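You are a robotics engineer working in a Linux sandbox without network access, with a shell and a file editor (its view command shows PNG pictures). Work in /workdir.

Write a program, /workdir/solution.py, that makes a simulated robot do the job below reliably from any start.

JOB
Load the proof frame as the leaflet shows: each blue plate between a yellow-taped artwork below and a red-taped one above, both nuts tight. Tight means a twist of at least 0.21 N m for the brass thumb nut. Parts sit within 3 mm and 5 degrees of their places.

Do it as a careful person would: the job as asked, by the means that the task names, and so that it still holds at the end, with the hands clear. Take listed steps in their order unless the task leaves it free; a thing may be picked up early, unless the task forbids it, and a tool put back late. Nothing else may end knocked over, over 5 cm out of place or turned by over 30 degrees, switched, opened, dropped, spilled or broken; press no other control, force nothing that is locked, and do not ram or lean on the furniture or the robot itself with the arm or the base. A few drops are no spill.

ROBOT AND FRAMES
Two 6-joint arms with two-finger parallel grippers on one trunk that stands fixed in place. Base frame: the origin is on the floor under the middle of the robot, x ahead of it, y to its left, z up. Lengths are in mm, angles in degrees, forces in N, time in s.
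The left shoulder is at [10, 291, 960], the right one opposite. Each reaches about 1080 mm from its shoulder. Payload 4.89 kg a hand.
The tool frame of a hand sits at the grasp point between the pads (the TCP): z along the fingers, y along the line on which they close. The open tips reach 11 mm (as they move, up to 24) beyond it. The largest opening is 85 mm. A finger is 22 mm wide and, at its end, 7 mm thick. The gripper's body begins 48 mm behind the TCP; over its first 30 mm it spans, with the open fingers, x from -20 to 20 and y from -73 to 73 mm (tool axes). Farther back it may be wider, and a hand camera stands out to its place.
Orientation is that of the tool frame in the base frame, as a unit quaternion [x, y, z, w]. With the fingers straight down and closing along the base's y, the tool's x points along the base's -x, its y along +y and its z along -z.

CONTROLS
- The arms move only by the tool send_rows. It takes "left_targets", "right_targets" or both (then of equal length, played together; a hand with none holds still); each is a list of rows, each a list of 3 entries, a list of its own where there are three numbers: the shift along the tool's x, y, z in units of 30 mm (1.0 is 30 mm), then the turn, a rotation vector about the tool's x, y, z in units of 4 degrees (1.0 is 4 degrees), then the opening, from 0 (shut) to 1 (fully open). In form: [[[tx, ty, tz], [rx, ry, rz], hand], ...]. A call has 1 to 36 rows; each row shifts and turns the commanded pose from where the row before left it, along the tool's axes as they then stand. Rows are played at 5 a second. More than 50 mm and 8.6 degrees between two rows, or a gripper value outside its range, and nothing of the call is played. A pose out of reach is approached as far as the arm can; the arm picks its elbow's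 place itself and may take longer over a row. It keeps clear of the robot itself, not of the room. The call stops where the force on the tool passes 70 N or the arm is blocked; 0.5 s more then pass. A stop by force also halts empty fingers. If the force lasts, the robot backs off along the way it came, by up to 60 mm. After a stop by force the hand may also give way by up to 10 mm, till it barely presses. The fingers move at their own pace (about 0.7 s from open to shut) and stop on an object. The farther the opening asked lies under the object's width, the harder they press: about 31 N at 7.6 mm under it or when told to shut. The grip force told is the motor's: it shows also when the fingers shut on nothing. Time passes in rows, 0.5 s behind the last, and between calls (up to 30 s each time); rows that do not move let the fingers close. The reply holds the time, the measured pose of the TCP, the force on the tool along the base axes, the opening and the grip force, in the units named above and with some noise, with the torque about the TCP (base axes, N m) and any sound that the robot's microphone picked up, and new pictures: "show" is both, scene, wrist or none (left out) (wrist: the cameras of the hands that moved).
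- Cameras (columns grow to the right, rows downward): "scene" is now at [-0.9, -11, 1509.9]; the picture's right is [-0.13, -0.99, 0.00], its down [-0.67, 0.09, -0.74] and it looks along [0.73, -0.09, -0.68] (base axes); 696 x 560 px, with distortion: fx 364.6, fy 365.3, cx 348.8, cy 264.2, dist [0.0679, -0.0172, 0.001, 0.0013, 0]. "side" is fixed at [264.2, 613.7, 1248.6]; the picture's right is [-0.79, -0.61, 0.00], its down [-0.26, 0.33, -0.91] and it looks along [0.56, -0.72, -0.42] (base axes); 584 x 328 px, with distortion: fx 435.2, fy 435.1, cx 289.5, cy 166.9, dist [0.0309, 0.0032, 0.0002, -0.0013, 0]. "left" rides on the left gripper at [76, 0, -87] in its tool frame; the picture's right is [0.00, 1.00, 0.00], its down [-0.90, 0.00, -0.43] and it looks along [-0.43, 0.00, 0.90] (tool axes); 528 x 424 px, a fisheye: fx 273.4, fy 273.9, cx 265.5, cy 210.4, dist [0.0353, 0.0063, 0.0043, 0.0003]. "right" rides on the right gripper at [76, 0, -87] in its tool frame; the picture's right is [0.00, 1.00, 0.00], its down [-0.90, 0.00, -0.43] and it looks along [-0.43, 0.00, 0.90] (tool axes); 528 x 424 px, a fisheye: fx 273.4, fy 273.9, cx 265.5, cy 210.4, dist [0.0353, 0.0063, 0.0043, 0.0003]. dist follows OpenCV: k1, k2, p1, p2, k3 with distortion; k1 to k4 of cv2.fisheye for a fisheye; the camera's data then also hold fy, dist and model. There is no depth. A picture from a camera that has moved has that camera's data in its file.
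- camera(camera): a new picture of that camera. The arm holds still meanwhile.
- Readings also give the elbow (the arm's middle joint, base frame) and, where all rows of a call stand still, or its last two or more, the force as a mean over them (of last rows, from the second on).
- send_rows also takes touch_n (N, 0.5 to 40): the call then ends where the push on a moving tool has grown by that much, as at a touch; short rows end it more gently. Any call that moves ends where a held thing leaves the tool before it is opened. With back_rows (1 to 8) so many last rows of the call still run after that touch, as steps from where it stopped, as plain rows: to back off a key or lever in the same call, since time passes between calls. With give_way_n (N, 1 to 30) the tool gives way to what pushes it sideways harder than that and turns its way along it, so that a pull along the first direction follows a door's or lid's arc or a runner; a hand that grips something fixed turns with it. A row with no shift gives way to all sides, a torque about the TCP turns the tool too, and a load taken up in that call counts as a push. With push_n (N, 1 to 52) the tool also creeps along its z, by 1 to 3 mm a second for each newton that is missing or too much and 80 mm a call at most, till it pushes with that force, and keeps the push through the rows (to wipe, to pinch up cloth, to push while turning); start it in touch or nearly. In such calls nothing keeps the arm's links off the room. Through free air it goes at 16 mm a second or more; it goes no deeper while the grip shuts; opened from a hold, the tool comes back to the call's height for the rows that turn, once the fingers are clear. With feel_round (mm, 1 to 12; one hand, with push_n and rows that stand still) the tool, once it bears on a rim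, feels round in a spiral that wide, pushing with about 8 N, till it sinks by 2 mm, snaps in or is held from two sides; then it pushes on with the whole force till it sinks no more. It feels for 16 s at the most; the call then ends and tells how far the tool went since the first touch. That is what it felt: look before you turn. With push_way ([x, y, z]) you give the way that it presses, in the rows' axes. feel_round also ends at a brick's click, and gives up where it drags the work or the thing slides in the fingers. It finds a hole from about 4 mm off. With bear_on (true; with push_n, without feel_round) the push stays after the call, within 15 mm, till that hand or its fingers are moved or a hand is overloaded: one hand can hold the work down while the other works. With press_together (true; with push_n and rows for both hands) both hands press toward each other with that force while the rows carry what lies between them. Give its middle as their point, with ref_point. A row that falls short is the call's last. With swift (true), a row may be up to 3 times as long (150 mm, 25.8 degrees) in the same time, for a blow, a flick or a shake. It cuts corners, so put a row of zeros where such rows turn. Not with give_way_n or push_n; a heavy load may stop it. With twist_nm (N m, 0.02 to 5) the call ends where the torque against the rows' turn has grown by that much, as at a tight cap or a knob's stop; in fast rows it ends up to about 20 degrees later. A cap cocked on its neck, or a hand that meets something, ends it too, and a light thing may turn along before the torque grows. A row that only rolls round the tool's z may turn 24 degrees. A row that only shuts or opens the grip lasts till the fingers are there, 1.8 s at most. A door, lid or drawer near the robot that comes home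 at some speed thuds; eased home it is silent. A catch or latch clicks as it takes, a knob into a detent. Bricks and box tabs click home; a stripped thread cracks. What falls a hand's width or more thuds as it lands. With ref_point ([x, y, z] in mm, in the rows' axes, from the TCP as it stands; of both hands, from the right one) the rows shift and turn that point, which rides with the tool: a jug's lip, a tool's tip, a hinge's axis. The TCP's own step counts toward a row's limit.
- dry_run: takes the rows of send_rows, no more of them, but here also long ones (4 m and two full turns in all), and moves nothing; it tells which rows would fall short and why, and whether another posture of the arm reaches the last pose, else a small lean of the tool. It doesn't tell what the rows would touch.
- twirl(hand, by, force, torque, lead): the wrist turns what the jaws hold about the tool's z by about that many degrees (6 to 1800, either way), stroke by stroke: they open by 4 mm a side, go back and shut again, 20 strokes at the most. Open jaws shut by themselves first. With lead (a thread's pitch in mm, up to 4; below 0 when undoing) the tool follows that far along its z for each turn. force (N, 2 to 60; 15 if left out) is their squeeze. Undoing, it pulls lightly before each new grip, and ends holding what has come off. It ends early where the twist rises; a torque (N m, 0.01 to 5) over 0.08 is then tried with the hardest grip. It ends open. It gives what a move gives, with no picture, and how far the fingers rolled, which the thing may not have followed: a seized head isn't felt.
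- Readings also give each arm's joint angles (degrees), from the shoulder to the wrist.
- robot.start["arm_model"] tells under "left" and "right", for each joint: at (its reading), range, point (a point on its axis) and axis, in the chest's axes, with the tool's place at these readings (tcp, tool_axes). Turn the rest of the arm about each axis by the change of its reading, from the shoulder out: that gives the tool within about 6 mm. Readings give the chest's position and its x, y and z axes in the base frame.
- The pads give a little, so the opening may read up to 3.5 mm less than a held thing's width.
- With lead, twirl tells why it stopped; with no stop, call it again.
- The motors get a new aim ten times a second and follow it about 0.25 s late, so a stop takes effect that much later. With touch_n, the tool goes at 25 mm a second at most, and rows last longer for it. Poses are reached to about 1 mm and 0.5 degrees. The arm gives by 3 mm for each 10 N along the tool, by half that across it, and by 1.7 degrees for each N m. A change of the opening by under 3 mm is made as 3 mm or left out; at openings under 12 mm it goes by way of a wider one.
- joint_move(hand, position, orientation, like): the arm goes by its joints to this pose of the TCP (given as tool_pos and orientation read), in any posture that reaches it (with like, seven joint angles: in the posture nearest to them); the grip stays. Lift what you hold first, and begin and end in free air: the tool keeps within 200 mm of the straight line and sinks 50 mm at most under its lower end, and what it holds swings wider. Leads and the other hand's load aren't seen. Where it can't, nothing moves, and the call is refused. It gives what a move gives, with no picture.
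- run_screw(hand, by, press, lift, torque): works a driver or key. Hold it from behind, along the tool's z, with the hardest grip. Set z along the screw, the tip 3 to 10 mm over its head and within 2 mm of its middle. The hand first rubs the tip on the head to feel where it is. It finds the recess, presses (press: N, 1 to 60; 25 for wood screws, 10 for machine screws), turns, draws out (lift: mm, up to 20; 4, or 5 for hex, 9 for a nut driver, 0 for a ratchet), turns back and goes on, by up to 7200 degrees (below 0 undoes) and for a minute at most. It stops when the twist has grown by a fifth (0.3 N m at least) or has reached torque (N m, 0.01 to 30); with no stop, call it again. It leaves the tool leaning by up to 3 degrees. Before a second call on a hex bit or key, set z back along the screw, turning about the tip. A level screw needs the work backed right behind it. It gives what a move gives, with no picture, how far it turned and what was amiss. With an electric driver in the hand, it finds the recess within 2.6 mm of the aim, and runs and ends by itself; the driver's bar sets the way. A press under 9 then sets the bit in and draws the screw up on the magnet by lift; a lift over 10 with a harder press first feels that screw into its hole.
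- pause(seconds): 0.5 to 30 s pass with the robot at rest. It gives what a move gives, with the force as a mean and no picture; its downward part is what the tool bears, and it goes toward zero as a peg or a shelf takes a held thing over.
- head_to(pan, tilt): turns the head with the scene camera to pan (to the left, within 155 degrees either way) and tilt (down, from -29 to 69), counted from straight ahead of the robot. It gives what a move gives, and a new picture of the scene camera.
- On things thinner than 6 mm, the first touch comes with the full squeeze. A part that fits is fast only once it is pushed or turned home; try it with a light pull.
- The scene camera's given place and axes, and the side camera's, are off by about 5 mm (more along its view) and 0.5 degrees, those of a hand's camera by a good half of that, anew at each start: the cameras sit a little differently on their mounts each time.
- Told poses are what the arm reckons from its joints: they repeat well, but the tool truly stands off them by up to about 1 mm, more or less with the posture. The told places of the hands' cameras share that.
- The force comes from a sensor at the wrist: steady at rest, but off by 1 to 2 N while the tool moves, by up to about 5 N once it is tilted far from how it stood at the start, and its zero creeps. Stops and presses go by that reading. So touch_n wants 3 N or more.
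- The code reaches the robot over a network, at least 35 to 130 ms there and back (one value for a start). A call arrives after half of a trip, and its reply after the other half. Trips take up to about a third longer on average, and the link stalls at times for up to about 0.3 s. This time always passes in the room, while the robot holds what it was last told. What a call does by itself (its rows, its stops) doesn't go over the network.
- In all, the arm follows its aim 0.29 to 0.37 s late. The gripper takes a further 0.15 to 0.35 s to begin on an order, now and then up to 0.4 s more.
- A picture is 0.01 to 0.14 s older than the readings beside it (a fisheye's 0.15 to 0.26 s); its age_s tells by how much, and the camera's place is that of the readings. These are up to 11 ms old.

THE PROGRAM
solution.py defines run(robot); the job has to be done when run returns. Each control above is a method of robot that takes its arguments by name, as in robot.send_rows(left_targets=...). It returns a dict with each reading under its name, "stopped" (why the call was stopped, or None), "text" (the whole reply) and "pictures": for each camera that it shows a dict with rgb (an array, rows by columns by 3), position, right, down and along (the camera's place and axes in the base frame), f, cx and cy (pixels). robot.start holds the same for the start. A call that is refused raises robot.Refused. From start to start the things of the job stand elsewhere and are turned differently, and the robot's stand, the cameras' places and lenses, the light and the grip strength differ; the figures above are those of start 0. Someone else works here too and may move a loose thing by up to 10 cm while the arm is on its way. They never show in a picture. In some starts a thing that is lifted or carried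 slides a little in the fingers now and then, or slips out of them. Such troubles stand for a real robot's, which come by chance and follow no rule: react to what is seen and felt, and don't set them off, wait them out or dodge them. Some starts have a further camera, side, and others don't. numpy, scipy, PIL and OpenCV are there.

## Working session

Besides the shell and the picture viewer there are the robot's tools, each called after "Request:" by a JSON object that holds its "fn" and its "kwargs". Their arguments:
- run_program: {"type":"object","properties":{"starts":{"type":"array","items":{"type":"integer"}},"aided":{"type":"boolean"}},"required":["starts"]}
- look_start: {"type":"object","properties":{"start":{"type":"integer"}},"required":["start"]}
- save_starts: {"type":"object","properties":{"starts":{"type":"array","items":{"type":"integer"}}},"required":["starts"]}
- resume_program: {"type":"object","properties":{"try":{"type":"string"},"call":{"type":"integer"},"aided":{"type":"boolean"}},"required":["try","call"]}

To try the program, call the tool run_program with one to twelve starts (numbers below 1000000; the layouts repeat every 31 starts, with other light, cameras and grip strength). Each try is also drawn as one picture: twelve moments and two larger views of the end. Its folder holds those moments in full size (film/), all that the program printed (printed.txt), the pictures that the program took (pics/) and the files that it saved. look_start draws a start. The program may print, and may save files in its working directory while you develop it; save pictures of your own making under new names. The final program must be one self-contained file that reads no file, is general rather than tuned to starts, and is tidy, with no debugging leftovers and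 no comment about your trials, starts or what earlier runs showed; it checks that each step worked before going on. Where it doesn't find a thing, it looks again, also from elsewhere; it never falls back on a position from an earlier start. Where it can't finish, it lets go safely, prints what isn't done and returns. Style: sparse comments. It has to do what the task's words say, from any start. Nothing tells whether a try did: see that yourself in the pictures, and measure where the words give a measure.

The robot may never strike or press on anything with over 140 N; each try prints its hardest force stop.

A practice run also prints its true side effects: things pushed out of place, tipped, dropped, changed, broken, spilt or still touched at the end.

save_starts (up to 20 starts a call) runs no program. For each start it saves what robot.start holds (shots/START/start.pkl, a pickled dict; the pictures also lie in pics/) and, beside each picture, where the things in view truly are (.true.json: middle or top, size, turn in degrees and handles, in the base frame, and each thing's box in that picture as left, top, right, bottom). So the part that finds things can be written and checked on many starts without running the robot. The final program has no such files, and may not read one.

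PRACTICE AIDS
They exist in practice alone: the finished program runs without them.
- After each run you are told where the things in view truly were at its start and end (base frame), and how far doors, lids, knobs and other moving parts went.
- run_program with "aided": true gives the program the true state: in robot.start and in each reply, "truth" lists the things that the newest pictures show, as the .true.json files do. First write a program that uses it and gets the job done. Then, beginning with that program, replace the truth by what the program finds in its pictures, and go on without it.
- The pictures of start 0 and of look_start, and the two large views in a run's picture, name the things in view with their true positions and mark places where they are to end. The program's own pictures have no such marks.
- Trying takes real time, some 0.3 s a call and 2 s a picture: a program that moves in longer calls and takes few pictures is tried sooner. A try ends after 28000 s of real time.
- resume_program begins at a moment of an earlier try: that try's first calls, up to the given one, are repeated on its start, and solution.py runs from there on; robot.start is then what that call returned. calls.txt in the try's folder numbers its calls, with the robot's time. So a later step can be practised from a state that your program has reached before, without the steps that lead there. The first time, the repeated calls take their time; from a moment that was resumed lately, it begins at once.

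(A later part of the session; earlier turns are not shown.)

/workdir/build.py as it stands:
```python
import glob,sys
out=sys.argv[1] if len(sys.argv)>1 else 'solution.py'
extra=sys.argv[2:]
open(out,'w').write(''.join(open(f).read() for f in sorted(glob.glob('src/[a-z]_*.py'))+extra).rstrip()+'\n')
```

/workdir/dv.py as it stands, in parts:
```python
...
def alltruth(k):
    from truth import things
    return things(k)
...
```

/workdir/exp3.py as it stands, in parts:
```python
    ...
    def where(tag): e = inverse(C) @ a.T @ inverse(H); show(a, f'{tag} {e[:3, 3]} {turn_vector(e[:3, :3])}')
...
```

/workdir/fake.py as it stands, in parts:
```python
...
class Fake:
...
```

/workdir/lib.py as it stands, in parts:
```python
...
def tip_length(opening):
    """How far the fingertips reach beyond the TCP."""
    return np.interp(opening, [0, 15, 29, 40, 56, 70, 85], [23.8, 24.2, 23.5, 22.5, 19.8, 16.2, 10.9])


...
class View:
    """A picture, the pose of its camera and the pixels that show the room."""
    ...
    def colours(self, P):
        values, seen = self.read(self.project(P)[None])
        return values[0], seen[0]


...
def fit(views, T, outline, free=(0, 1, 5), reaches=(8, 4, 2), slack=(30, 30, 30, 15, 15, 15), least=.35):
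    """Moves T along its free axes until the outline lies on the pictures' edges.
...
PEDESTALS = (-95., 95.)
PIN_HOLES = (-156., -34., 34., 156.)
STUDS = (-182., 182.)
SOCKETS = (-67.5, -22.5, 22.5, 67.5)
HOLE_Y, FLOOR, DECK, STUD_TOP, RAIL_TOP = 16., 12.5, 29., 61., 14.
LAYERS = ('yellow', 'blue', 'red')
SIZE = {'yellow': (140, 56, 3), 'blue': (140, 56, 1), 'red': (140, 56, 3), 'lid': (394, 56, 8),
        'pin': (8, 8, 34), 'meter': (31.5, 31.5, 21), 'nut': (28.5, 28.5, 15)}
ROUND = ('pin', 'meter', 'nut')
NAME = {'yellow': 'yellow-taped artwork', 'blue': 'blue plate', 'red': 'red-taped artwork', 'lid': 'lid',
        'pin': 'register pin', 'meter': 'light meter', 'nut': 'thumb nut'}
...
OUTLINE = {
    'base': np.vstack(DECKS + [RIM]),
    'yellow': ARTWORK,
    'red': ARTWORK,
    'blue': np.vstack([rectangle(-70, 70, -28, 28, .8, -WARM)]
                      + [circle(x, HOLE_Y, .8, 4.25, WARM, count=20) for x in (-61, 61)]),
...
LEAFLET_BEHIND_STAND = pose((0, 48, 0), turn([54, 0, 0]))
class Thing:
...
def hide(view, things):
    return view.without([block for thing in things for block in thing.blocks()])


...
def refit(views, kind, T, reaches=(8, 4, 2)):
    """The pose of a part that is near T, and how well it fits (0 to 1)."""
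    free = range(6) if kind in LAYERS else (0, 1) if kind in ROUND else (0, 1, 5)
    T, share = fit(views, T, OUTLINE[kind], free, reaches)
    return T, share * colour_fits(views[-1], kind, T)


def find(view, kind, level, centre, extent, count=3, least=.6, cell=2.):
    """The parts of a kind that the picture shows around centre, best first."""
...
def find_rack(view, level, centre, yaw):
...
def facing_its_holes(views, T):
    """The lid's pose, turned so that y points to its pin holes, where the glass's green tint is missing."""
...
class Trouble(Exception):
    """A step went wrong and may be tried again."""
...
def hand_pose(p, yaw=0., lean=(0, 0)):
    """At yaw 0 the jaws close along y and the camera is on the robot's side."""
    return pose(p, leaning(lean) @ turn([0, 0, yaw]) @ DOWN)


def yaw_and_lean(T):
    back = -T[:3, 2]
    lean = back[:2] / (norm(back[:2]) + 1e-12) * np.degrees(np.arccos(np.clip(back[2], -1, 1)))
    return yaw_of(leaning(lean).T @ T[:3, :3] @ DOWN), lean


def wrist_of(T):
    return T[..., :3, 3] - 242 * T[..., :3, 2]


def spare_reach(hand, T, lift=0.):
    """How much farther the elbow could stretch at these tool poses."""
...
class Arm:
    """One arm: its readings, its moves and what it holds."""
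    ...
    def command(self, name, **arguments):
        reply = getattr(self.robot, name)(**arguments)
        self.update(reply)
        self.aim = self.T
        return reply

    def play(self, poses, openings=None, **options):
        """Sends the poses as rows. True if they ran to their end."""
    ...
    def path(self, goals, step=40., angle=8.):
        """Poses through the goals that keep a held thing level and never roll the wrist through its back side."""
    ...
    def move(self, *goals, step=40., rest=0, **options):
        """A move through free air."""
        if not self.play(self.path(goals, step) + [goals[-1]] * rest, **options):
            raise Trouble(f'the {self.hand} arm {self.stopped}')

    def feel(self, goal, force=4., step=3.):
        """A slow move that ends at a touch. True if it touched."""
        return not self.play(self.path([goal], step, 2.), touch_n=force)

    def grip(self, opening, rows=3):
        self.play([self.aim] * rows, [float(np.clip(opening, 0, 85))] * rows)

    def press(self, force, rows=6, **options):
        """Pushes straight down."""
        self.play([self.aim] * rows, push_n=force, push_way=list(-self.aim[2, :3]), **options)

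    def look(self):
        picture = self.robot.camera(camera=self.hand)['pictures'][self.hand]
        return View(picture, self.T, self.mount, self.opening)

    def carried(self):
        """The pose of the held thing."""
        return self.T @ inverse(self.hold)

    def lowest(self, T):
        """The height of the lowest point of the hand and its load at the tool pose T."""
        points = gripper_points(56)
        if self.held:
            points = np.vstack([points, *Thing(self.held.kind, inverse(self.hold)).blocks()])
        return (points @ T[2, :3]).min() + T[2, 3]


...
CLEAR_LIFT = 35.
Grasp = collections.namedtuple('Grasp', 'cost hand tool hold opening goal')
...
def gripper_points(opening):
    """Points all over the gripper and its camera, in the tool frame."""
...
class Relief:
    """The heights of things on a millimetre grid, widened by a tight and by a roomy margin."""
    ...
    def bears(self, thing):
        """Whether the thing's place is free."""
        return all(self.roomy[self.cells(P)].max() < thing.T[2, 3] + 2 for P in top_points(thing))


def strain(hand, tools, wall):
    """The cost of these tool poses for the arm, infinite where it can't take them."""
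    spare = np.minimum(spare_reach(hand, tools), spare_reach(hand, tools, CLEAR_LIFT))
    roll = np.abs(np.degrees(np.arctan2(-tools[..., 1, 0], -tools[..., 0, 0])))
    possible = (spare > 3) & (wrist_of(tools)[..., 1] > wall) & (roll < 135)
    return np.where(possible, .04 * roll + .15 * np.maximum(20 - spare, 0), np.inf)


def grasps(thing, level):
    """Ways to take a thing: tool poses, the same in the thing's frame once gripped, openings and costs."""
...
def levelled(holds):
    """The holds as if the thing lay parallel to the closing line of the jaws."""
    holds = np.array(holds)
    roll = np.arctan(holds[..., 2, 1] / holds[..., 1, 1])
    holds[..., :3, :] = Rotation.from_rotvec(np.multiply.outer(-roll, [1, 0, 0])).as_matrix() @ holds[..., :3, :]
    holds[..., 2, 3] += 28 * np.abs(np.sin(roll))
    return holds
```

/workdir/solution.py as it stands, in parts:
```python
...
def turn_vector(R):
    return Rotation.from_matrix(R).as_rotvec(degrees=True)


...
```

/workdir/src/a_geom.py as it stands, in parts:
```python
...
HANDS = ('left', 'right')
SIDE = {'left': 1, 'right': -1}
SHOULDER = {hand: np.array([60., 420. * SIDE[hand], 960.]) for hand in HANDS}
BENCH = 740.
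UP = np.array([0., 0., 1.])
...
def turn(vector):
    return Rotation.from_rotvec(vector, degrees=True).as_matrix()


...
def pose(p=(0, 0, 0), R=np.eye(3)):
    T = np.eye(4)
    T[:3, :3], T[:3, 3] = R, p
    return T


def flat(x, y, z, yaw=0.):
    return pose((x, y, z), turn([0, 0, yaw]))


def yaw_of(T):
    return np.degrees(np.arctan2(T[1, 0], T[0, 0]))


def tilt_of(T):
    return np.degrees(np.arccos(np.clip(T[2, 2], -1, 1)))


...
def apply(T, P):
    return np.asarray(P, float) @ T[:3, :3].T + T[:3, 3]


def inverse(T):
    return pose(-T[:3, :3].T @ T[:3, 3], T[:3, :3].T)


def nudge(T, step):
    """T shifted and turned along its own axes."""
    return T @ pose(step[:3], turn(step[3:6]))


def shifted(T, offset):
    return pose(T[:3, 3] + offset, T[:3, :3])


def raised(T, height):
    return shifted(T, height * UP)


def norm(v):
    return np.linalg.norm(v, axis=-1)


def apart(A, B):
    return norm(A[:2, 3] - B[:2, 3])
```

```bash
cd /workdir && cat > src/f_bench.py <<'E'


# ---------------------------------------------------------------- getting round the bench

PARKED = {'left': hand_pose((450, 500, 1000)), 'right': hand_pose((340, -330, 860))}
CRUISE = 85.
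COUNT = {'meter': 1, 'nut': 2, 'yellow': 2, 'blue': 2, 'red': 2}


class Bench:
    """What stands on the bench, and how the arms move and look above it."""

    def __init__(self, robot):
        self.robot = robot
        self.arms = {hand: Arm(robot, hand) for hand in HANDS}
        self.arm = self.arms['right']
        self.base = self.holder = None
        self.fixtures, self.loose, self.seated = [], [], []
        self.wall = -np.inf

    def placed(self):
        return [Thing(kind, self.base.T @ seat) for kind, seat in self.seated]

    def things(self):
        return [self.base] + self.fixtures + self.loose + self.placed()

    def in_hand(self):
        return [Thing(self.arm.held.kind, self.arm.carried())] if self.arm.held else []

    def within_reach(self, T):
        T = shifted(T, [0, max(0, self.wall - 3 - wrist_of(T)[1]), 0])
        while spare_reach(self.arm.hand, T) < 1:
            back = (SHOULDER[self.arm.hand] - wrist_of(T)) * [1, 1, 0]
            T = shifted(T, 2 * back / norm(back))
        return T

    def follow(self, *goals, **options):
        """Moves along a route, bent inward where it leaves the arm's reach."""
        step = 30. if self.arm.held else 45.
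        self.arm.move(*map(self.within_reach, self.arm.path(goals, step - 4, 7.)), step=step, **options)

    def cruising(self, T):
        return raised(T, max(0, self.arm.level + CRUISE - self.arm.lowest(T)))

    def rise(self):
        T = self.cruising(self.arm.aim)
        if T[2, 3] > self.arm.aim[2, 3] + 2:
            self.follow(T)

    def travel(self, goal, opening=None):
        """Up, across above everything on the bench, and gently down to the goal."""
        arm = self.arm
        self.rise()
        if opening is not None:
            arm.asked = opening
        over = self.cruising(goal)
        route = [over]
        if arm.held and abs(yaw_and_lean(over)[0] - yaw_and_lean(arm.aim)[0]) > 45:
            spot = np.r_[over[0, 3] - 50, over[1, 3], max(over[2, 3], arm.aim[2, 3])]
            route = [pose(spot, arm.aim[:3, :3]), pose(spot, over[:3, :3]), over]
        if over[2, 3] > goal[2, 3] + 2:
            self.follow(*route)
            self.follow(goal, rest=2, touch_n=6)
        else:
            self.follow(*route, rest=2)

    def use(self, hand):
        if hand != self.arm.hand:
            self.travel(PARKED[self.arm.hand], 85)
            self.arm = self.arms[hand]
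            self.base.T = raised(self.base.T, self.arm.level - self.base.T[2, 3])
        return self.arm

    def look_from(self, p, yaw=0., lean=(0, 0), most_lean=20):
        """A picture with the hand at p, leaning or staying short if that is too far."""
        back = (SHOULDER[self.arm.hand] - p)[:2]
        for extra in range(0, most_lean + 1, 5):
            T = hand_pose(p, yaw, lean + extra * back / norm(back))
            if spare_reach(self.arm.hand, T) > 3:
                break
        self.travel(T, None if self.arm.held else 85)
        return hide(self.arm.look(), self.in_hand())

    def sight_base(self):
        """The frame's base as the head camera sees it."""
        for pan, tilt in ((-12, 42), (-30, 42), (8, 42), (-12, 30)):
            view = View(self.robot.head_to(pan=pan, tilt=tilt)['pictures']['scene'])
            found = find(view, 'base', BENCH, (820, -100), (250, 500), 3, .55, 3.)
            if found:
                return Thing('base', found[0][0])
        raise Trouble('the frame is not in sight')

    def calibrate(self):
        """Measures the hand camera's mount and the bench's height on the frame's base."""
        arm, side = self.arm, SIDE[self.arm.hand]
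        for attempt in range(3):
            shots = [((-25, 10, 190), 0, 0), ((-25, 170, 190), 0, 0), ((0, 95, 115), -90, 0), ((0, 95, 115), 0, -20),
                     ((0, 95, 115), 90, 0)]
            views = [self.look_from(self.base.T[:3, 3] + (x - 20 * attempt, y * side, z), yaw, (lean, 0))
                     for (x, y, z), yaw, lean in shots]
            for T, _ in find(views[0], 'base', BENCH, self.base.T[:2, 3], 40 + 50 * attempt, 2, .4, 3.)[:1]:
                mount, T, share = calibrate(views, arm.mount, T, OUTLINE['base'])
                if share > .7:
                    arm.mount, arm.level, self.base.T = mount, T[2, 3], T
                    return
        raise Trouble(f'the {arm.hand} camera does not make out the frame')

    def check_base(self, views):
        """Keeps the pose of the base up to date."""
        views = [hide(view, self.placed() + self.in_hand()) for view in views]
        T, share = fit(views, self.base.T, OUTLINE['base'], reaches=(4, 2), slack=(1, 1, 1, .3, .3, .3), least=.12)
        if share > .5:
            self.base.T = T
        return share > .5

    def find_base(self):
        for offset in ((-25, 0, 200), (-60, 80 * SIDE[self.arm.hand], 260)):
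            view = self.look_from(self.base.T[:3, 3] + offset)
            if self.check_base([view]):
                return
            found = find(view, 'base', self.arm.level, self.base.T[:2, 3], 130, 3, .45, 3.)
            if found:
                self.base.T = found[0][0]
                return
        raise Trouble('the frame is not where it was')

    def scan(self, view):
        """Brings the list of loose parts up to date with a picture from high above."""
        centre = view.T[:2, 3] + (110, 0)
        for kind, count in COUNT.items():
            places = [thing.T for thing in self.placed() if thing.kind == kind]
            if len(places) == count:
                continue
            level = self.arm.level + 8 * (kind in LAYERS)
            found = [T for T, _ in find(view, kind, level, centre, (230, 300), 4, .74)
                     if all(apart(T, place) > 10 for place in places)]
            for thing in [thing for thing in self.loose if thing.kind == kind]:
                in_view = view.colours(apply(thing.T, OUTLINE[kind][:, :3]))[1].all()
                gone = in_view and refit([view], kind, thing.T)[1] < .5
                if gone or any(apart(T, thing.T) < 25 for T in found):
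                    self.loose.remove(thing)
            self.loose += [Thing(kind, T) for T in found]

    def known(self, kind):
        return [thing for thing in self.loose if thing.kind == kind]

    def find_lid(self, view):
        found = find(hide(view, [self.base]), 'lid', self.arm.level + RAIL_TOP, self.base.T[:2, 3] + (120, 0), (90, 140), 4, .55)
        self.loose += [Thing('lid', T) for T, _ in found[:1]]

    def survey_middle(self):
        """Finds the lid on its stand and the holder of the pins."""
        for offset in ((0, 0, 190), (-60, 50, 230), (30, -40, 170), (-90, 90, 200), (-20, 60, 260)):
            view = self.look_from(self.base.T[:3, 3] + offset)
            self.scan(view)
            if not self.known('lid'):
                self.find_lid(view)
            if not self.holder:
                for T, _ in find(hide(view, [self.base]), 'holder', self.arm.level, self.base.T[:2, 3], 260, 3, .78)[:1]:
                    self.holder = Thing('holder', T)
            if self.holder and self.known('lid'):
                break
        else:
            raise Trouble('the lid or the pins are not in sight')
        lid = self.known('lid')[0].T
        stand = flat(*lid[:2, 3], self.arm.level, yaw_of(lid) + 180 * (lid[0, 1] < 0))
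        self.fixtures += [self.holder, Thing('stand', stand), Thing('leaflet', stand @ LEAFLET_BEHIND_STAND)]
        self.loose += [Thing('pin', self.holder.T @ pose((x, 0, 0))) for x in SOCKETS]
        self.wall = stand[1, 3] - 265

    def survey_side(self):
        """Finds the sheets and their rack on the side of the arm in use."""
        side, racks = SIDE[self.arm.hand], []
        for x, y, z in ((-70, 270, 250), (30, 300, 230), (-30, 220, 200)):
            view = self.look_from(self.base.T[:3, 3] + (x, y * side, z), most_lean=5)
            self.scan(view)
            sheets = [thing for thing in self.loose if thing.kind in LAYERS and (thing.T - self.base.T)[1, 3] * side > 150]
            if sheets:
                centre = self.base.T[0, 3], np.median([thing.T[1, 3] for thing in sheets])
                opaque = [self.base] + self.known('blue')
                racks.append(find_rack(hide(view, opaque), self.arm.level, centre, 0))
            if len(sheets) >= 3 and len(racks) >= 2:
                break
        T, share = max(racks, key=lambda f: f[1], default=(None, 0))
        if share > .25:
            self.fixtures.append(Thing('rack', T))

    def survey(self):
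        for hand in HANDS:
            self.arm = self.arms[hand]
            self.travel(PARKED[hand], 85)
        self.base = self.sight_base()
        self.wall = self.base.T[1, 3] - 228
        self.calibrate()
        self.survey_middle()
        self.survey_side()
        self.use('left')
        self.calibrate()
        self.survey_side()

    def sweep(self, kind, near=None):
        """Looks for a part that has gone missing."""
        before = len(self.known(kind))
        spots = [] if near is None else [near[:2] + (-30, 0), near[:2] + (-90, 60)]
        spots += [self.base.T[:2, 3] + (x, y) for y in (-280, 0, 280) for x in (-130, 0)]
        for spot in spots:
            p = np.r_[spot, self.arm.level + 210]
            self.use(max(HANDS, key=lambda hand: spare_reach(hand, hand_pose(p)) + 60 * (hand == self.arm.hand)))
            view = self.look_from(p, most_lean=10)
            self.find_lid(view) if kind == 'lid' else self.scan(view)
            if len(self.known(kind)) > before:
                return
        raise Trouble(f'a {NAME[kind]} is nowhere in sight')
E
cat > src/g_job.py <<'E'


# ---------------------------------------------------------------- the job

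STEPS = [('meter', [(0, 0, FLOOR)]),
         ('pin', [(x, HOLE_Y, DECK - 16) for x in PIN_HOLES]),
         ('yellow', [(x, 0, DECK) for x in PEDESTALS]),
         ('blue', [(x, 0, DECK + 3) for x in PEDESTALS]),
         ('red', [(x, 0, DECK + 4) for x in PEDESTALS]),
         ('lid', [(0, 0, DECK + 7)]),
         ('nut', [(x, 0, STUD_TOP - 8.5) for x in STUDS])]
# How high above its seat a part may be let go, being well into its holes.
ENGAGED = {'meter': 4, 'pin': 8, 'yellow': 9, 'blue': 9, 'red': 8.5, 'lid': 6, 'nut': 4}
NUT_HOME = DECK + 15.5
TIGHT = .25
ATTEMPTS = 7


class Job(Bench):

    def relief(self, *without):
        return Relief([thing for thing in self.things() if thing not in without and thing.kind not in without])

    def ways_to_lie(self, kind, T, step=15):
        return [T @ flat(0, 0, 0, yaw) for yaw in (range(0, 360, step) if kind in ROUND else (0,))]

    def best_grasp(self, thing, goals, exact, hands=HANDS, holding=False):
        """The cheapest way to take a thing and set it down at one of the goals, or None."""
        width = SIZE[thing.kind][1]
        here = self.relief(thing)
        there = self.relief(thing, *LAYERS) if exact and thing.kind in LAYERS else here
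        goals, extra = np.array([T for T, _ in goals]), np.array([cost for _, cost in goals])
        best = Grasp(np.inf, *[None] * 5)
        for hand in hands:
            if holding:
                tools, holds, openings, costs = [self.arm.T], self.arm.hold[None], [width + 10], np.zeros(1)
                crowding = {0: 0.}
            else:
                tools, holds, openings, costs = grasps(thing, self.arms[hand].level)
                costs = costs + strain(hand, tools, self.wall) + 6 * (hand != self.arm.hand)
                crowding = {}
            if exact and thing.kind in LAYERS:
                costs = np.where(np.abs(holds[:, 2, 1]) < .1, costs, np.inf)
            rows = np.flatnonzero(np.isfinite(costs))
            ends = goals @ (holds[rows] if exact or thing.kind in ROUND else levelled(holds[rows]))[:, None]
            totals = costs[rows, None] + extra + strain(hand, ends, self.wall - 6 * holding)
            for row, column in zip(*np.unravel_index(np.argsort(totals, axis=None), totals.shape)):
                i, total = rows[row], totals[row, column]
                if total >= best.cost:
                    break
                if i not in crowding:
                    crowding[i] = here.crowding(tools[i], openings[i], width)
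                total += crowding[i]
                if total < best.cost:
                    total += there.crowding(ends[row, column], width + 10, width)
                if total < best.cost:
                    best = Grasp(total, hand, tools[i], holds[i], openings[i], goals[column])
        return best if best.hand else None

    def to_seat(self, thing, seat, **options):
        return self.best_grasp(thing, [(T, 0) for T in self.ways_to_lie(thing.kind, self.base.T @ seat)], True, **options)

    def to_rest(self, thing, seat, **options):
        """A way to a free spot from which the thing can go to its seat with a fresh grip."""
        kind, spots = thing.kind, []
        if kind in LAYERS:
            spots += [rack.T @ flat(x, 0, RAIL_TOP, yaw) for rack in self.fixtures if rack.kind == 'rack'
                      for x in range(-105, 106, 15) for yaw in (-90, 90)]
        elif kind == 'lid':
            spots += [stand.T @ flat(0, y, RAIL_TOP, yaw) for stand in self.fixtures if stand.kind == 'stand'
                      for y in (0, -14) for yaw in (0, 180)]
        elif kind == 'pin':
            spots += [self.holder.T @ pose((x, 0, 0)) for x in SOCKETS]
        else:
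            spots += [flat(self.holder.T[0, 3] + x, self.base.T[1, 3] + y, self.arm.level)
                      for x in (-45, -15, 15) for y in range(-240, 241, 30)]
        relief = self.relief(thing, *['holder'] * (kind == 'pin'))
        spots = [T for T in spots if relief.bears(Thing(kind, T))]
        for _ in range(8):
            goals = [(way, .05 * apart(T, self.base.T @ seat)) for T in spots for way in self.ways_to_lie(kind, T, 45)]
            grasp = goals and self.best_grasp(thing, goals, False, **options)
            if not grasp:
                break
            was, thing.T = thing.T, grasp.goal
            onward = self.to_seat(thing, seat)
            thing.T = was
            if onward:
                return grasp
            spots = [T for T in spots if apart(T, grasp.goal) > 20 or (T - grasp.goal)[0, 0] ** 2 + (T - grasp.goal)[1, 0] ** 2 > 3]
        return None

    def plan(self, thing, seat):
        grasp = self.to_seat(thing, seat) or self.to_rest(thing, seat)
        if not grasp:
            raise Trouble(f'there is no way to take the {NAME[thing.kind]}')
        return grasp

    def inspect(self, thing, grasp):
        """Measures a thing from close by, with the hand that is to take it."""
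        arm = self.use(grasp.hand)
        if thing.kind == 'lid':
            views = [self.look_from(apply(thing.T, (x, 0, 0)) + (-25, 0, 115), most_lean=30) for x in (-110, 110)]
            self.check_base(views)
        else:
            self.travel(raised(grasp.tool, 65), grasp.opening)
            views = [arm.look()]
        target = self.holder if thing.kind == 'pin' else thing
        T = target.T
        if thing.kind not in LAYERS:
            T = raised(T, arm.level + RAIL_TOP * (thing.kind == 'lid') - T[2, 3])
        T, share = refit(views, target.kind, T)
        if share < .6:
            if thing.kind != 'pin':
                self.loose.remove(thing)
            raise Trouble(f'the {NAME[thing.kind]} is not where it was')
        if thing.kind == 'pin':
            for pin in self.known('pin'):
                pin.T = T @ inverse(target.T) @ pin.T
        target.T = facing_its_holes(views, T) if thing.kind == 'lid' else T

    def pinch_off_bench(self, grasp, width):
        """Closes the jaws with their tips gliding on the bench."""
        arm = self.arm
        growth = tip_length(width) - tip_length(grasp.opening)
        if not arm.feel(raised(nudge(grasp.tool, [0, 0, growth, 0, 0, 0]), -5), 3, 1):
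            raise Trouble('the bench was not felt')
        touching = raised(arm.aim, .5)
        openings = np.repeat(np.arange(grasp.opening, width - 4, -3.2), 3)
        arm.play([nudge(touching, [0, 0, tip_length(grasp.opening) - tip_length(max(o, width)), 0, 0, 0]) for o in openings], openings)

    def take(self, thing, seat):
        """Looks at a thing, grips it and lifts it."""
        grasp = self.plan(thing, seat)
        for _ in range(3):
            self.inspect(thing, grasp)
            before, grasp = grasp, self.plan(thing, seat)
            if grasp.hand == before.hand:
                break
        arm, width = self.use(grasp.hand), SIZE[thing.kind][1]
        self.travel(raised(grasp.tool, CLEAR_LIFT), grasp.opening)
        on_bench = apply(grasp.tool, gripper_points(round(width)))[:, 2].min() < arm.level + 1.5
        if arm.feel(raised(grasp.tool, 3 * on_bench), 5, 4):
            raise Trouble(f'something is in the way at the {NAME[thing.kind]}')
        if on_bench:
            self.pinch_off_bench(grasp, width)
        arm.grip(0, 5)
        if abs(arm.opening - width) > 4:
            raise Trouble(f'the grip missed the {NAME[thing.kind]}')
        # The jaws centre the thing; along them it stays where it was.
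        slip = (inverse(grasp.tool) @ arm.T)[:3, 3] * [1, 0, 1]
        arm.held, arm.hold = thing, grasp.hold @ pose(slip)
        self.loose.remove(thing)
        self.follow(raised(arm.aim, 15), touch_n=12)
        self.rise()
        self.check_hold()

    def check_hold(self):
        """Measures how the held thing lies in the fingers. Returns the picture."""
        arm, kind = self.arm, self.arm.held.kind
        if abs(arm.opening - SIZE[kind][1]) > 5:
            arm.held = None
            raise Trouble(f'the {NAME[kind]} slipped out')
        view = arm.look()
        if kind in LAYERS:
            T, share = max((refit([view], kind, arm.carried(), reaches) for reaches in ((8, 4, 2), (30, 16, 8, 4, 2))),
                           key=lambda f: f[1])
            if share > .55:
                arm.hold = inverse(T) @ arm.T
        return view

    def release(self):
        arm = self.arm
        thing, thing.T = arm.held, arm.carried()
        arm.grip(arm.opening + 10, 5)
        arm.held = None
        self.loose.append(thing)
        self.follow(raised(arm.aim, 65), rest=2)

    def set_aside(self, seat):
        arm = self.arm
        grasp = self.to_rest(arm.held, seat, hands=[arm.hand], holding=True)
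        if not grasp:
            raise Trouble(f'there is no room for the {NAME[arm.held.kind]}')
        tool = grasp.goal @ (arm.hold if arm.held.kind in ROUND else levelled(arm.hold))
        self.travel(raised(tool, CLEAR_LIFT))
        arm.feel(raised(tool, -10), 4, 2)
        thing = arm.held
        self.release()
        thing.T = flat(*thing.T[:2, 3], grasp.goal[2, 3], yaw_of(thing.T))

    def insert(self, seat, grasp):
        """Lowers the held thing into its seat. False if it does not go in."""
        arm, kind = self.arm, self.arm.held.kind
        seat = inverse(self.base.T) @ grasp.goal

        def goal():
            return self.base.T @ seat @ arm.hold

        def height():
            return (arm.T - goal())[2, 3]

        self.travel(raised(goal(), CLEAR_LIFT))
        for spiral in (3.5, 6, 10):
            if not self.check_base([self.check_hold()]):
                self.find_base()
                self.travel(raised(goal(), CLEAR_LIFT))
            if not self.to_seat(arm.held, seat, hands=[arm.hand], holding=True):
                return False
            self.follow(raised(goal(), 29), rest=2)
            arm.feel(raised(goal(), -3), 4.5, 2)
            if height() > (ENGAGED[kind] if kind in LAYERS else 2):
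                arm.press(9, feel_round=spiral)
            if height() < ENGAGED[kind] and abs(arm.opening - SIZE[kind][1]) < 5:
                return True
            self.follow(raised(arm.aim, CLEAR_LIFT - height()))
            self.follow(raised(goal(), CLEAR_LIFT), rest=2)
        return False

    def lies_right(self, thing, seat):
        """Whether a part that has just been let go is seen in its seat."""
        T = self.base.T @ seat
        if thing.kind == 'pin':
            return True
        if thing.kind == 'lid':
            view = self.look_from(T[:3, 3] + (-50, 0, 155))
            T, share = fit([view], T, OUTLINE['lid'], (0, 1, 2, 4, 5))
        else:
            T, share = refit([self.arm.look()], thing.kind, T)
        error = inverse(self.base.T @ seat) @ T
        if share > .5:
            thing.T = T
        return share > .5 and norm(error[:2, 3]) < 2.5 and abs(error[2, 3]) < 3 and tilt_of(error) < 3

    def bring(self, kind, seats):
        """Brings one part to one of the seats, or a step nearer to it. Returns the seat that was filled."""
        if len(self.known(kind)) < len(seats):
            self.sweep(kind, self.last_seen)
        end = max if self.arm.hand == 'left' else min
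        thing = end(self.known(kind), key=lambda thing: thing.T[1, 3])
        seat = end(seats, key=lambda seat: (self.base.T @ seat)[1, 3])
        self.last_seen = thing.T[:3, 3]
        self.take(thing, seat)
        grasp = self.to_seat(thing, seat, hands=[self.arm.hand], holding=True)
        if not (grasp and self.insert(seat, grasp)):
            self.set_aside(seat)
            return None
        self.release()
        if not self.lies_right(thing, seat):
            raise Trouble(f'the {NAME[kind]} is not in its seat')
        self.loose.remove(thing)
        self.seated.append((kind, seat))
        return seat

    def recover(self, seat):
        """Frees the hand after a trouble and looks round afresh."""
        arm = self.arm
        if arm.held and abs(arm.opening - SIZE[arm.held.kind][1]) < 5:
            self.set_aside(seat)
        else:
            arm.held = None
            self.last_seen = arm.T[:3, 3]
            if arm.asked < arm.opening - 2 or arm.opening < 5:
                arm.grip(arm.opening + 10, 5)
        self.scan(self.look_from(np.r_[arm.T[:2, 3] + (-40, 0), arm.level + 210], most_lean=10))

    def fill(self, kind, seats):
        seats, troubles = list(seats), 0
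        self.last_seen = None
        while seats:
            try:
                if troubles > ATTEMPTS:
                    break
                seat = self.bring(kind, seats)
                troubles += seat is None
                seats = [other for other in seats if other is not seat]
            except Trouble as trouble:
                print(f'Trying again: {trouble}')
                troubles += 1
                try:
                    self.recover(seats[0])
                except Trouble as trouble:
                    print(f'Trying again: {trouble}')
        if seats:
            raise Trouble(f'a {NAME[kind]} would not go into its seat')

    def over_nut(self, seat):
        """The hand, and its most upright pose, for turning a nut."""
        p = apply(self.base.T @ seat, (0, 0, 4.5 + tip_length(SIZE['nut'][1])))
        for lean in range(12):
            for hand in sorted(HANDS, key=lambda hand: hand != self.arm.hand):
                back = (SHOULDER[hand] - p)[:2]
                T = nudge(hand_pose(p - 18 * UP, 0, lean * back / norm(back)), [0, 0, -18, 0, 0, 0])
                if spare_reach(hand, T, 12) > 3:
                    return hand, T
        raise Trouble('a stud is out of reach')

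    def tighten(self, seat):
        """Runs a nut down and proves its twist."""
        hand, T = self.over_nut(seat)
        arm = self.use(hand)
        self.travel(raised(T, CLEAR_LIFT), 44)
        self.check_base([arm.look()])
        hand, T = self.over_nut(seat)
        self.follow(raised(T, 20), rest=1)
        if arm.feel(T, 5, 4):
            raise Trouble('something is in the way at a thumb nut')
        home = T[2, 3] - seat[2, 3] + NUT_HOME
        for _ in range(8):
            arm.command('twirl', hand=hand, by=1080, lead=1.25, torque=.2)
            arm.asked = arm.opening
            if arm.stopped or arm.T[2, 3] < home + 1:
                T = raised(T, max(arm.T[2, 3], home) - T[2, 3])
                arm.move(T, rest=1)
                twist = self.wrench()
                if twist > TIGHT:
                    arm.grip(44, 5)
                    self.rise()
                    return
        raise Trouble('a thumb nut does not get tight')

    def wrench(self):
        """Turns the nut with the hardest grip. Returns the twist that it bore."""
        arm = self.arm
        arm.grip(0, 6)
        if abs(arm.opening - SIZE['nut'][1]) > 4:
            raise Trouble('the thumb nut is not on its stud')
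        rest = arm.moment @ arm.T[:3, 2]
        twist = 0.
        for _ in range(6):
            arm.play([nudge(arm.aim, [0, 0, 0, 0, 0, 2 * k]) for k in range(1, 6)])
            twist = max(twist, rest - arm.moment @ arm.T[:3, 2])
            if twist > .32:
                break
        arm.grip(44, 5)
        return twist

    def clear(self):
        """Lets go of whatever is held and takes the hands away."""
        for step in (lambda: self.arm.held and self.set_aside(pose()), lambda: self.arm.held and self.arm.feel(
                raised(self.arm.aim, -CRUISE - 20)), lambda: self.arm.grip(self.arm.opening + 10, 5)):
            try:
                step()
            except Trouble:
                pass
        self.arm.held = None
        self.travel(PARKED[self.arm.hand], 85)


def run(robot):
    job = Job(robot)
    to_do = [f'{NAME[kind]}s' if len(places) > 1 else NAME[kind] for kind, places in STEPS] + ['tightening the nuts']
    try:
        job.survey()
        for kind, places in STEPS:
            job.fill(kind, [pose(p) for p in places])
            to_do.pop(0)
        for seat in [seat for kind, seat in job.seated if kind == 'nut'][::-1]:
            job.tighten(seat)
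        to_do.pop(0)
    except Trouble as trouble:
        print(f'Stopped: {trouble}')
    job.clear()
    print('Not done: ' + ', '.join(to_do) if to_do else 'The frame is loaded and both nuts are tight.')
E
cat > t_plan.py <<'E'
from dv import *
import time,types
KEY={'yellow':'yellow','red':'red-t','blue':'blue','nut':'nut','meter':'meter','lid':'lid'}
def world(k,tr=None):
    from fake import Fake
    j=Job(Fake(0)); tr=tr or alltruth(k)
    b=[t for t in tr if 'base' in t['name']][0]; lid=[t for t in tr if 'lid' in t['name']][0]['centre']
    j.base=Thing('base',flat(*b['centre'][:2],740,b['yaw'])); j.holder=Thing('holder',flat(lid[0]-240,lid[1]+110,740,90))
    st=flat(*lid[:2],740,-90); j.wall=lid[1]-265
    j.fixtures=[j.holder,Thing('stand',st),Thing('leaflet',st@LEAFLET_BEHIND_STAND)]+[Thing('rack',flat(lid[0]-135,lid[1]+335*s,740)) for s in (-1,1)]
    j.loose=[Thing('pin',j.holder.T@pose((x,0,0))) for x in SOCKETS]
    for kind,key in KEY.items():
        for t in tr:
            if key in t['name']:
                c=np.array(t['centre'],float); T=flat(*c,t['yaw']); tilt=t.get('tilt',0)
                if tilt>15: T=T@pose(R=turn([-tilt,0,0]))
                elif tilt>3:
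                    ry=lid[1]+335*np.sign(c[1]-lid[1]); T=T@pose(R=turn([0,tilt*np.sign(ry-c[1]),0]))
                T=T@pose((0,0,-SIZE[kind][2]/2))
                if tilt<=3: T[2,3]=754 if T[2,3]>748 else 740
                j.loose.append(Thing(kind,T))
    return j
def desc(g,thing):
    y,l=yaw_and_lean(g.tool); y2,l2=yaw_and_lean(g.goal@g.hold)
    return f"{g.hand[0].upper()}{g.cost:.0f}[y{y:.0f} l{l[0]:.0f},{l[1]:.0f} x{g.hold[0,3]:.0f} o{g.opening:.0f}]"
def sim(j,verbose=True):
    out=[];bad=0
    for kind,places in STEPS:
        seats=[pose(p) for p in places]; o=[]
        for _ in range(8):
            if not seats: break
            end=max if j.arm.hand=='left' else min
            thing=end(j.known(kind),key=lambda t:t.T[1,3]); seat=end(seats,key=lambda s:(j.base.T@s)[1,3])
            g=j.to_seat(thing,seat)
            if g: j.loose.remove(thing); j.seated.append((kind,seat)); seats=[s for s in seats if s is not seat]; o.append(desc(g,thing) if g.cost>25 else g.hand[0].upper())
            else:
                g=j.to_rest(thing,seat)
                if not g: o.append(f'FAIL{thing.T[:3,3].round()}'); bad+=1; j.loose.remove(thing); seats=[s for s in seats if s is not seat]; continue
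                o.append('relay'+desc(g,thing)+f'->{g.goal[:2,3].round()}'); thing.T=g.goal
            j.arm=j.arms[g.hand]
        out.append(kind+' '+' '.join(o))
    return ' | '.join(out)
if __name__=='__main__':
    for k in map(int,sys.argv[1:]):
        t0=time.time(); print(k,sim(world(k)),round(time.time()-t0))
E
python t_plan.py 0 1 3 6 7 9 11 15
```

```text
0 meter R | pin R R R R | yellow R38[y91 l-0,16 x-4 o70] R | blue R38[y90 l-0,16 x-4 o70] L31[y-94 l-0,-0 x-7 o70] | red L R40[y92 l-1,20 x-9 o70] | lid R | nut R R 4
1 meter R | pin R R R R | yellow R42[y95 l-2,20 x-5 o70] R | blue R41[y88 l1,16 x3 o70] L31[y-90 l-0,-0 x7 o70] | red L R36[y90 l-0,16 x-9 o70] | lid R | nut R R 4
3 meter R | pin R R R L | yellow L28[y-86 l-0,-0 x13 o70] R48[y99 l-3,20 x-5 o70] | blue R42[y89 l0,20 x-4 o70] L28[y91 l-0,-0 x0 o70] | red L111[y20 l-23,-9 x-31 o82] R29[y93 l-0,6 x-14 o70] | lid R26[y-90 l0,-16 x4 o70] | nut R L 4
6 meter R | pin R R R R | yellow R44[y90 l-0,16 x-4 o63] R | blue R42[y88 l1,20 x-4 o70] R | red R45[y88 l1,20 x-12 o70] L55[y90 l-0,35 x-3 o70] | lid R56[y-90 l-9,-4 x1 o70] | nut R R 4
7 meter R | pin R R R R | yellow R41[y87 l1,16 x3 o70] R43[y-90 l-0,-0 x0 o63] | blue R42[y88 l1,20 x-4 o70] L28[y-90 l-0,-0 x0 o70] | red relayL49[y89 l0,4 x-59 o70]->[805. 185.] L R36[y90 l-0,16 x-9 o70] | lid R | nut R R 6
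9 meter R | pin R R R L26[y-0 l-0,-0 x0 o24] | yellow L29[y92 l-0,2 x7 o70] R48[y93 l-1,20 x-5 o70] | blue R45[y89 l0,20 x-11 o70] L35[y92 l-0,2 x7 o70] | red L R33[y92 l-1,16 x-2 o70] | lid R76[y-88 l-8,-30 x6 o70] | nut R L 4
11 meter R | pin R R R R | yellow R78[y90 l-0,20 x-43 o70] R31[y92 l-0,-0 x-7 o63] | blue R38[y79 l2,12 x-1 o70] R | red R34[y89 l0,20 x-9 o70] L106[y113 l-12,28 x-16 o80] | lid R | nut R R 4
15 meter R | pin R R R R | yellow R71[y120 l-12,22 x-6 o73] R | blue R38[y93 l-1,16 x-4 o70] R26[y88 l-0,-0 x-7 o70] | red R27[y87 l1,16 x-2 o70] relayL101[y112 l-13,32 x-3 o80]->[805.  85.] R | lid R | nut R R 6
```

```bash
cd /workdir && cat > dbg.py <<'E'


import time as _time, traceback as _tb, pickle as _pk
np.set_printoptions(precision=1, suppress=True, linewidth=200)
_LOG = []
_N = {'calls': 0, 'pics': 0, 'clock': 0}
def log(*a):
    line = f"[{_N['calls']} p{_N['pics']} {_N['clock']:.0f}s] " + ' '.join(str(x) for x in a)
    open('log.txt', 'a').write(line + '\n')
def _p(T): return f"{T[:3,3]} y{yaw_of(T):.1f} t{tilt_of(T):.1f}"
def _t(T):
    y, l = yaw_and_lean(T); return f"{T[:3,3]} y{y:.0f} l{l}"
class _Robot:
    def __init__(s, r): s.r = r; s.start = r.start; s.Refused = r.Refused
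    def __getattr__(s, name):
        def call(**kw):
            rep = getattr(s.r, name)(**kw); _N['calls'] += 1; _N['clock'] = rep.get('clock', _N['clock'])
            _N['pics'] += len(rep.get('pictures') or {})
            opts = {k: v for k, v in kw.items() if 'targets' not in k and k != 'push_way'}
            if rep.get('stopped') or name == 'twirl':
                h = kw.get('hand') or ('left' if 'left_targets' in kw else 'right')
                log('   ', name, opts, rep[h + '_tool_pos'], 'F', rep[h + '_force'], 'op', rep[h + '_opening'], str(rep.get('stopped'))[:110], rep.get('fingers rolled', ''))
            extra = [l for l in rep.get('text', '').split('\n') if any(w in l.lower() for w in ('sound', 'heard', 'thud', 'short', 'reach'))]
            if extra: log('    TEXT', extra)
            return rep
        return call
def _wrap(cls, name, after=None, before=None):
    f = getattr(cls, name)
    def g(self, *a, **k):
        if before: log(before(self, *a, **k))
        r = f(self, *a, **k)
        if after:
            s = after(self, r, *a, **k)
            if s: log(s)
        return r
    setattr(cls, name, g)
_refit = refit
_QUIET = [0]
def refit(views, kind, T, reaches=(8, 4, 2)):
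    r = _refit(views, kind, T, reaches)
    if not _QUIET[0]:
        d = inverse(T) @ r[0]; log('  refit', kind, _p(r[0]), 'd', d[:3, 3], turn_vector(d[:3, :3]), round(r[1], 2))
    return r
_find = find
def find(view, kind, *a, **k):
    _QUIET[0] += 1; r = _find(view, kind, *a, **k); _QUIET[0] -= 1
    if r: log('  find', kind, [f'{_p(T)} s{s:.2f}' for T, s in r])
    return r
_wrap(Bench, 'calibrate', lambda s, r: f'calibrated {s.arm.hand} {s.arm.mount[:3,3]} base {_p(s.base.T)}')
_wrap(Bench, 'survey', lambda s, r: 'survey ' + '; '.join(f'{t.kind} {_p(t.T)}' for t in s.fixtures + s.loose if t.kind != 'pin'))
_wrap(Bench, 'check_base', lambda s, r, v: f'  base {r} {_p(s.base.T)}')
_wrap(Bench, 'sweep', None, lambda s, *a: f'SWEEP {a}')
_wrap(Job, 'plan', lambda s, g, t, seat: f'plan {t.kind} {_p(t.T)} -> {g.hand} c{g.cost:.0f} {_t(g.tool)} o{g.opening:.0f} hold{g.hold[:3,3]} goal {_p(g.goal)}')
_wrap(Job, 'take', lambda s, r, t, seat: f'  took {t.kind} op {s.arm.opening} hold {s.arm.hold[:3,3]}')
_wrap(Job, 'set_aside', None, lambda s, *a: 'SET ASIDE')
_wrap(Job, 'recover', None, lambda s, *a: 'RECOVER')
def _ins(s, r, seat, g):
    if not s.arm.held: return
    e = inverse(g.goal) @ s.arm.carried(); return f'  insert {r} err {e[:3,3]} {turn_vector(e[:3,:3])}'
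_wrap(Job, 'insert', _ins)
_wrap(Job, 'lies_right', lambda s, r, t, seat: f'  lies_right {t.kind} {r} {(inverse(s.base.T @ seat) @ t.T)[:3,3]}')
_wrap(Job, 'wrench', lambda s, r: f'  wrench {r:.3f} z {s.arm.T[2,3]:.1f}')
_T = Trouble.__init__
def _ti(self, *a): log('TROUBLE', *a); _T(self, *a)
Trouble.__init__ = _ti
_run = run
def run(robot):
    t0 = _time.time()
    try: _run(_Robot(robot))
    except Exception: log(_tb.format_exc()); raise
    finally: log('end', round(_time.time() - t0), 'cpu', round(_time.process_time()))
E
python build.py solution.py dbg.py && python -c "import solution"
```

```text
(no output)
```

Request:
{"fn": "run_program", "kwargs": {"starts": [0]}}

```text
start 0: the program ran to its end; ended at 445 s after 193 calls; force stops 0; side effects: none; picture: runs/015_start0/film.png
truly, at the start (base frame, mm): proof frame base middle [812.0, -187.0, 771.0], turned -85.0 degrees; yellow-taped lower artwork middle [696.0, 200.0, 755.0], turned -92.0 degrees; red-taped upper artwork middle [925.0, 184.0, 755.0], turned -91.0 degrees; small blue test plate middle [812.0, 167.0, 754.0], turned -94.0 degrees; register pin middle [700.0, 27.0, 757.0], turned -90.0 degrees; register pin middle [700.0, -18.0, 757.0], turned -90.0 degrees; yellow-taped lower artwork middle [908.0, -485.0, 755.0], turned -89.0 degrees; red-taped upper artwork middle [821.0, -502.0, 755.0], turned -88.0 degrees; small blue test plate middle [723.0, -485.0, 754.0], turned -90.0 degrees; register pin middle [700.0, -63.0, 757.0], turned -90.0 degrees; register pin middle [700.0, -108.0, 757.0], turned -90.0 degrees; orange light meter middle [658.0, -408.0, 750.0], turned -165.0 degrees; clear pressure lid middle [940.0, -150.0, 758.0], turned -90.0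 degrees; brass thumb nut middle [680.0, -185.0, 747.0], turned 160.0 degrees; brass thumb nut middle [686.0, -337.0, 747.0], turned -113.0 degrees
truly, at the end (base frame, mm): proof frame base middle [812.0, -187.0, 771.0], turned -85.0 degrees; yellow-taped lower artwork middle [804.0, -92.0, 770.0], turned -85.0 degrees; red-taped upper artwork middle [925.0, 184.0, 755.0], turned -91.0 degrees; small blue test plate middle [812.0, 167.0, 754.0], turned -94.0 degrees; register pin middle [814.0, -30.0, 770.0], turned 4.0 degrees; register pin middle [825.0, -151.0, 770.0], turned -40.0 degrees; yellow-taped lower artwork middle [821.0, -281.0, 770.0], turned -84.0 degrees; red-taped upper artwork middle [821.0, -502.0, 755.0], turned -88.0 degrees; small blue test plate middle [821.0, -281.0, 772.0], turned -85.0 degrees; register pin middle [831.0, -219.0, 770.0], turned -130.0 degrees; register pin middle [842.0, -341.0, 770.0], turned -175.0 degrees; orange light meter middle [813.0, -187.0, 763.0], turned 140.0 degrees; clear pressure lid middle [940.0, -150.0, 758.0], turned -90.0 degrees; brass thumb nut middle [680.0, -185.0, 747.0], turned 160.0 degrees; brass thumb nut middle [686.0, -337.0, 747.0], turned -113.0 degrees; red mesh tin middle [755.0, 690.0, 749.0], turned -90.0 degrees
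Trying again: the blue plate is not in its seat
Trying again: there is no way to take the blue plate
Trying again: there is no way to take the blue plate
Trying again: there is no way to take the blue plate
Trying again: there is no way to take the blue plate
Trying again: there is no way to take the blue plate
Trying again: there is no way to take the blue plate
Trying again: there is no way to take the blue plate
Stopped: a blue plate would not go into its seat
Not done: blue plates, red-taped artworks, lid, thumb nuts, tightening the nuts
```

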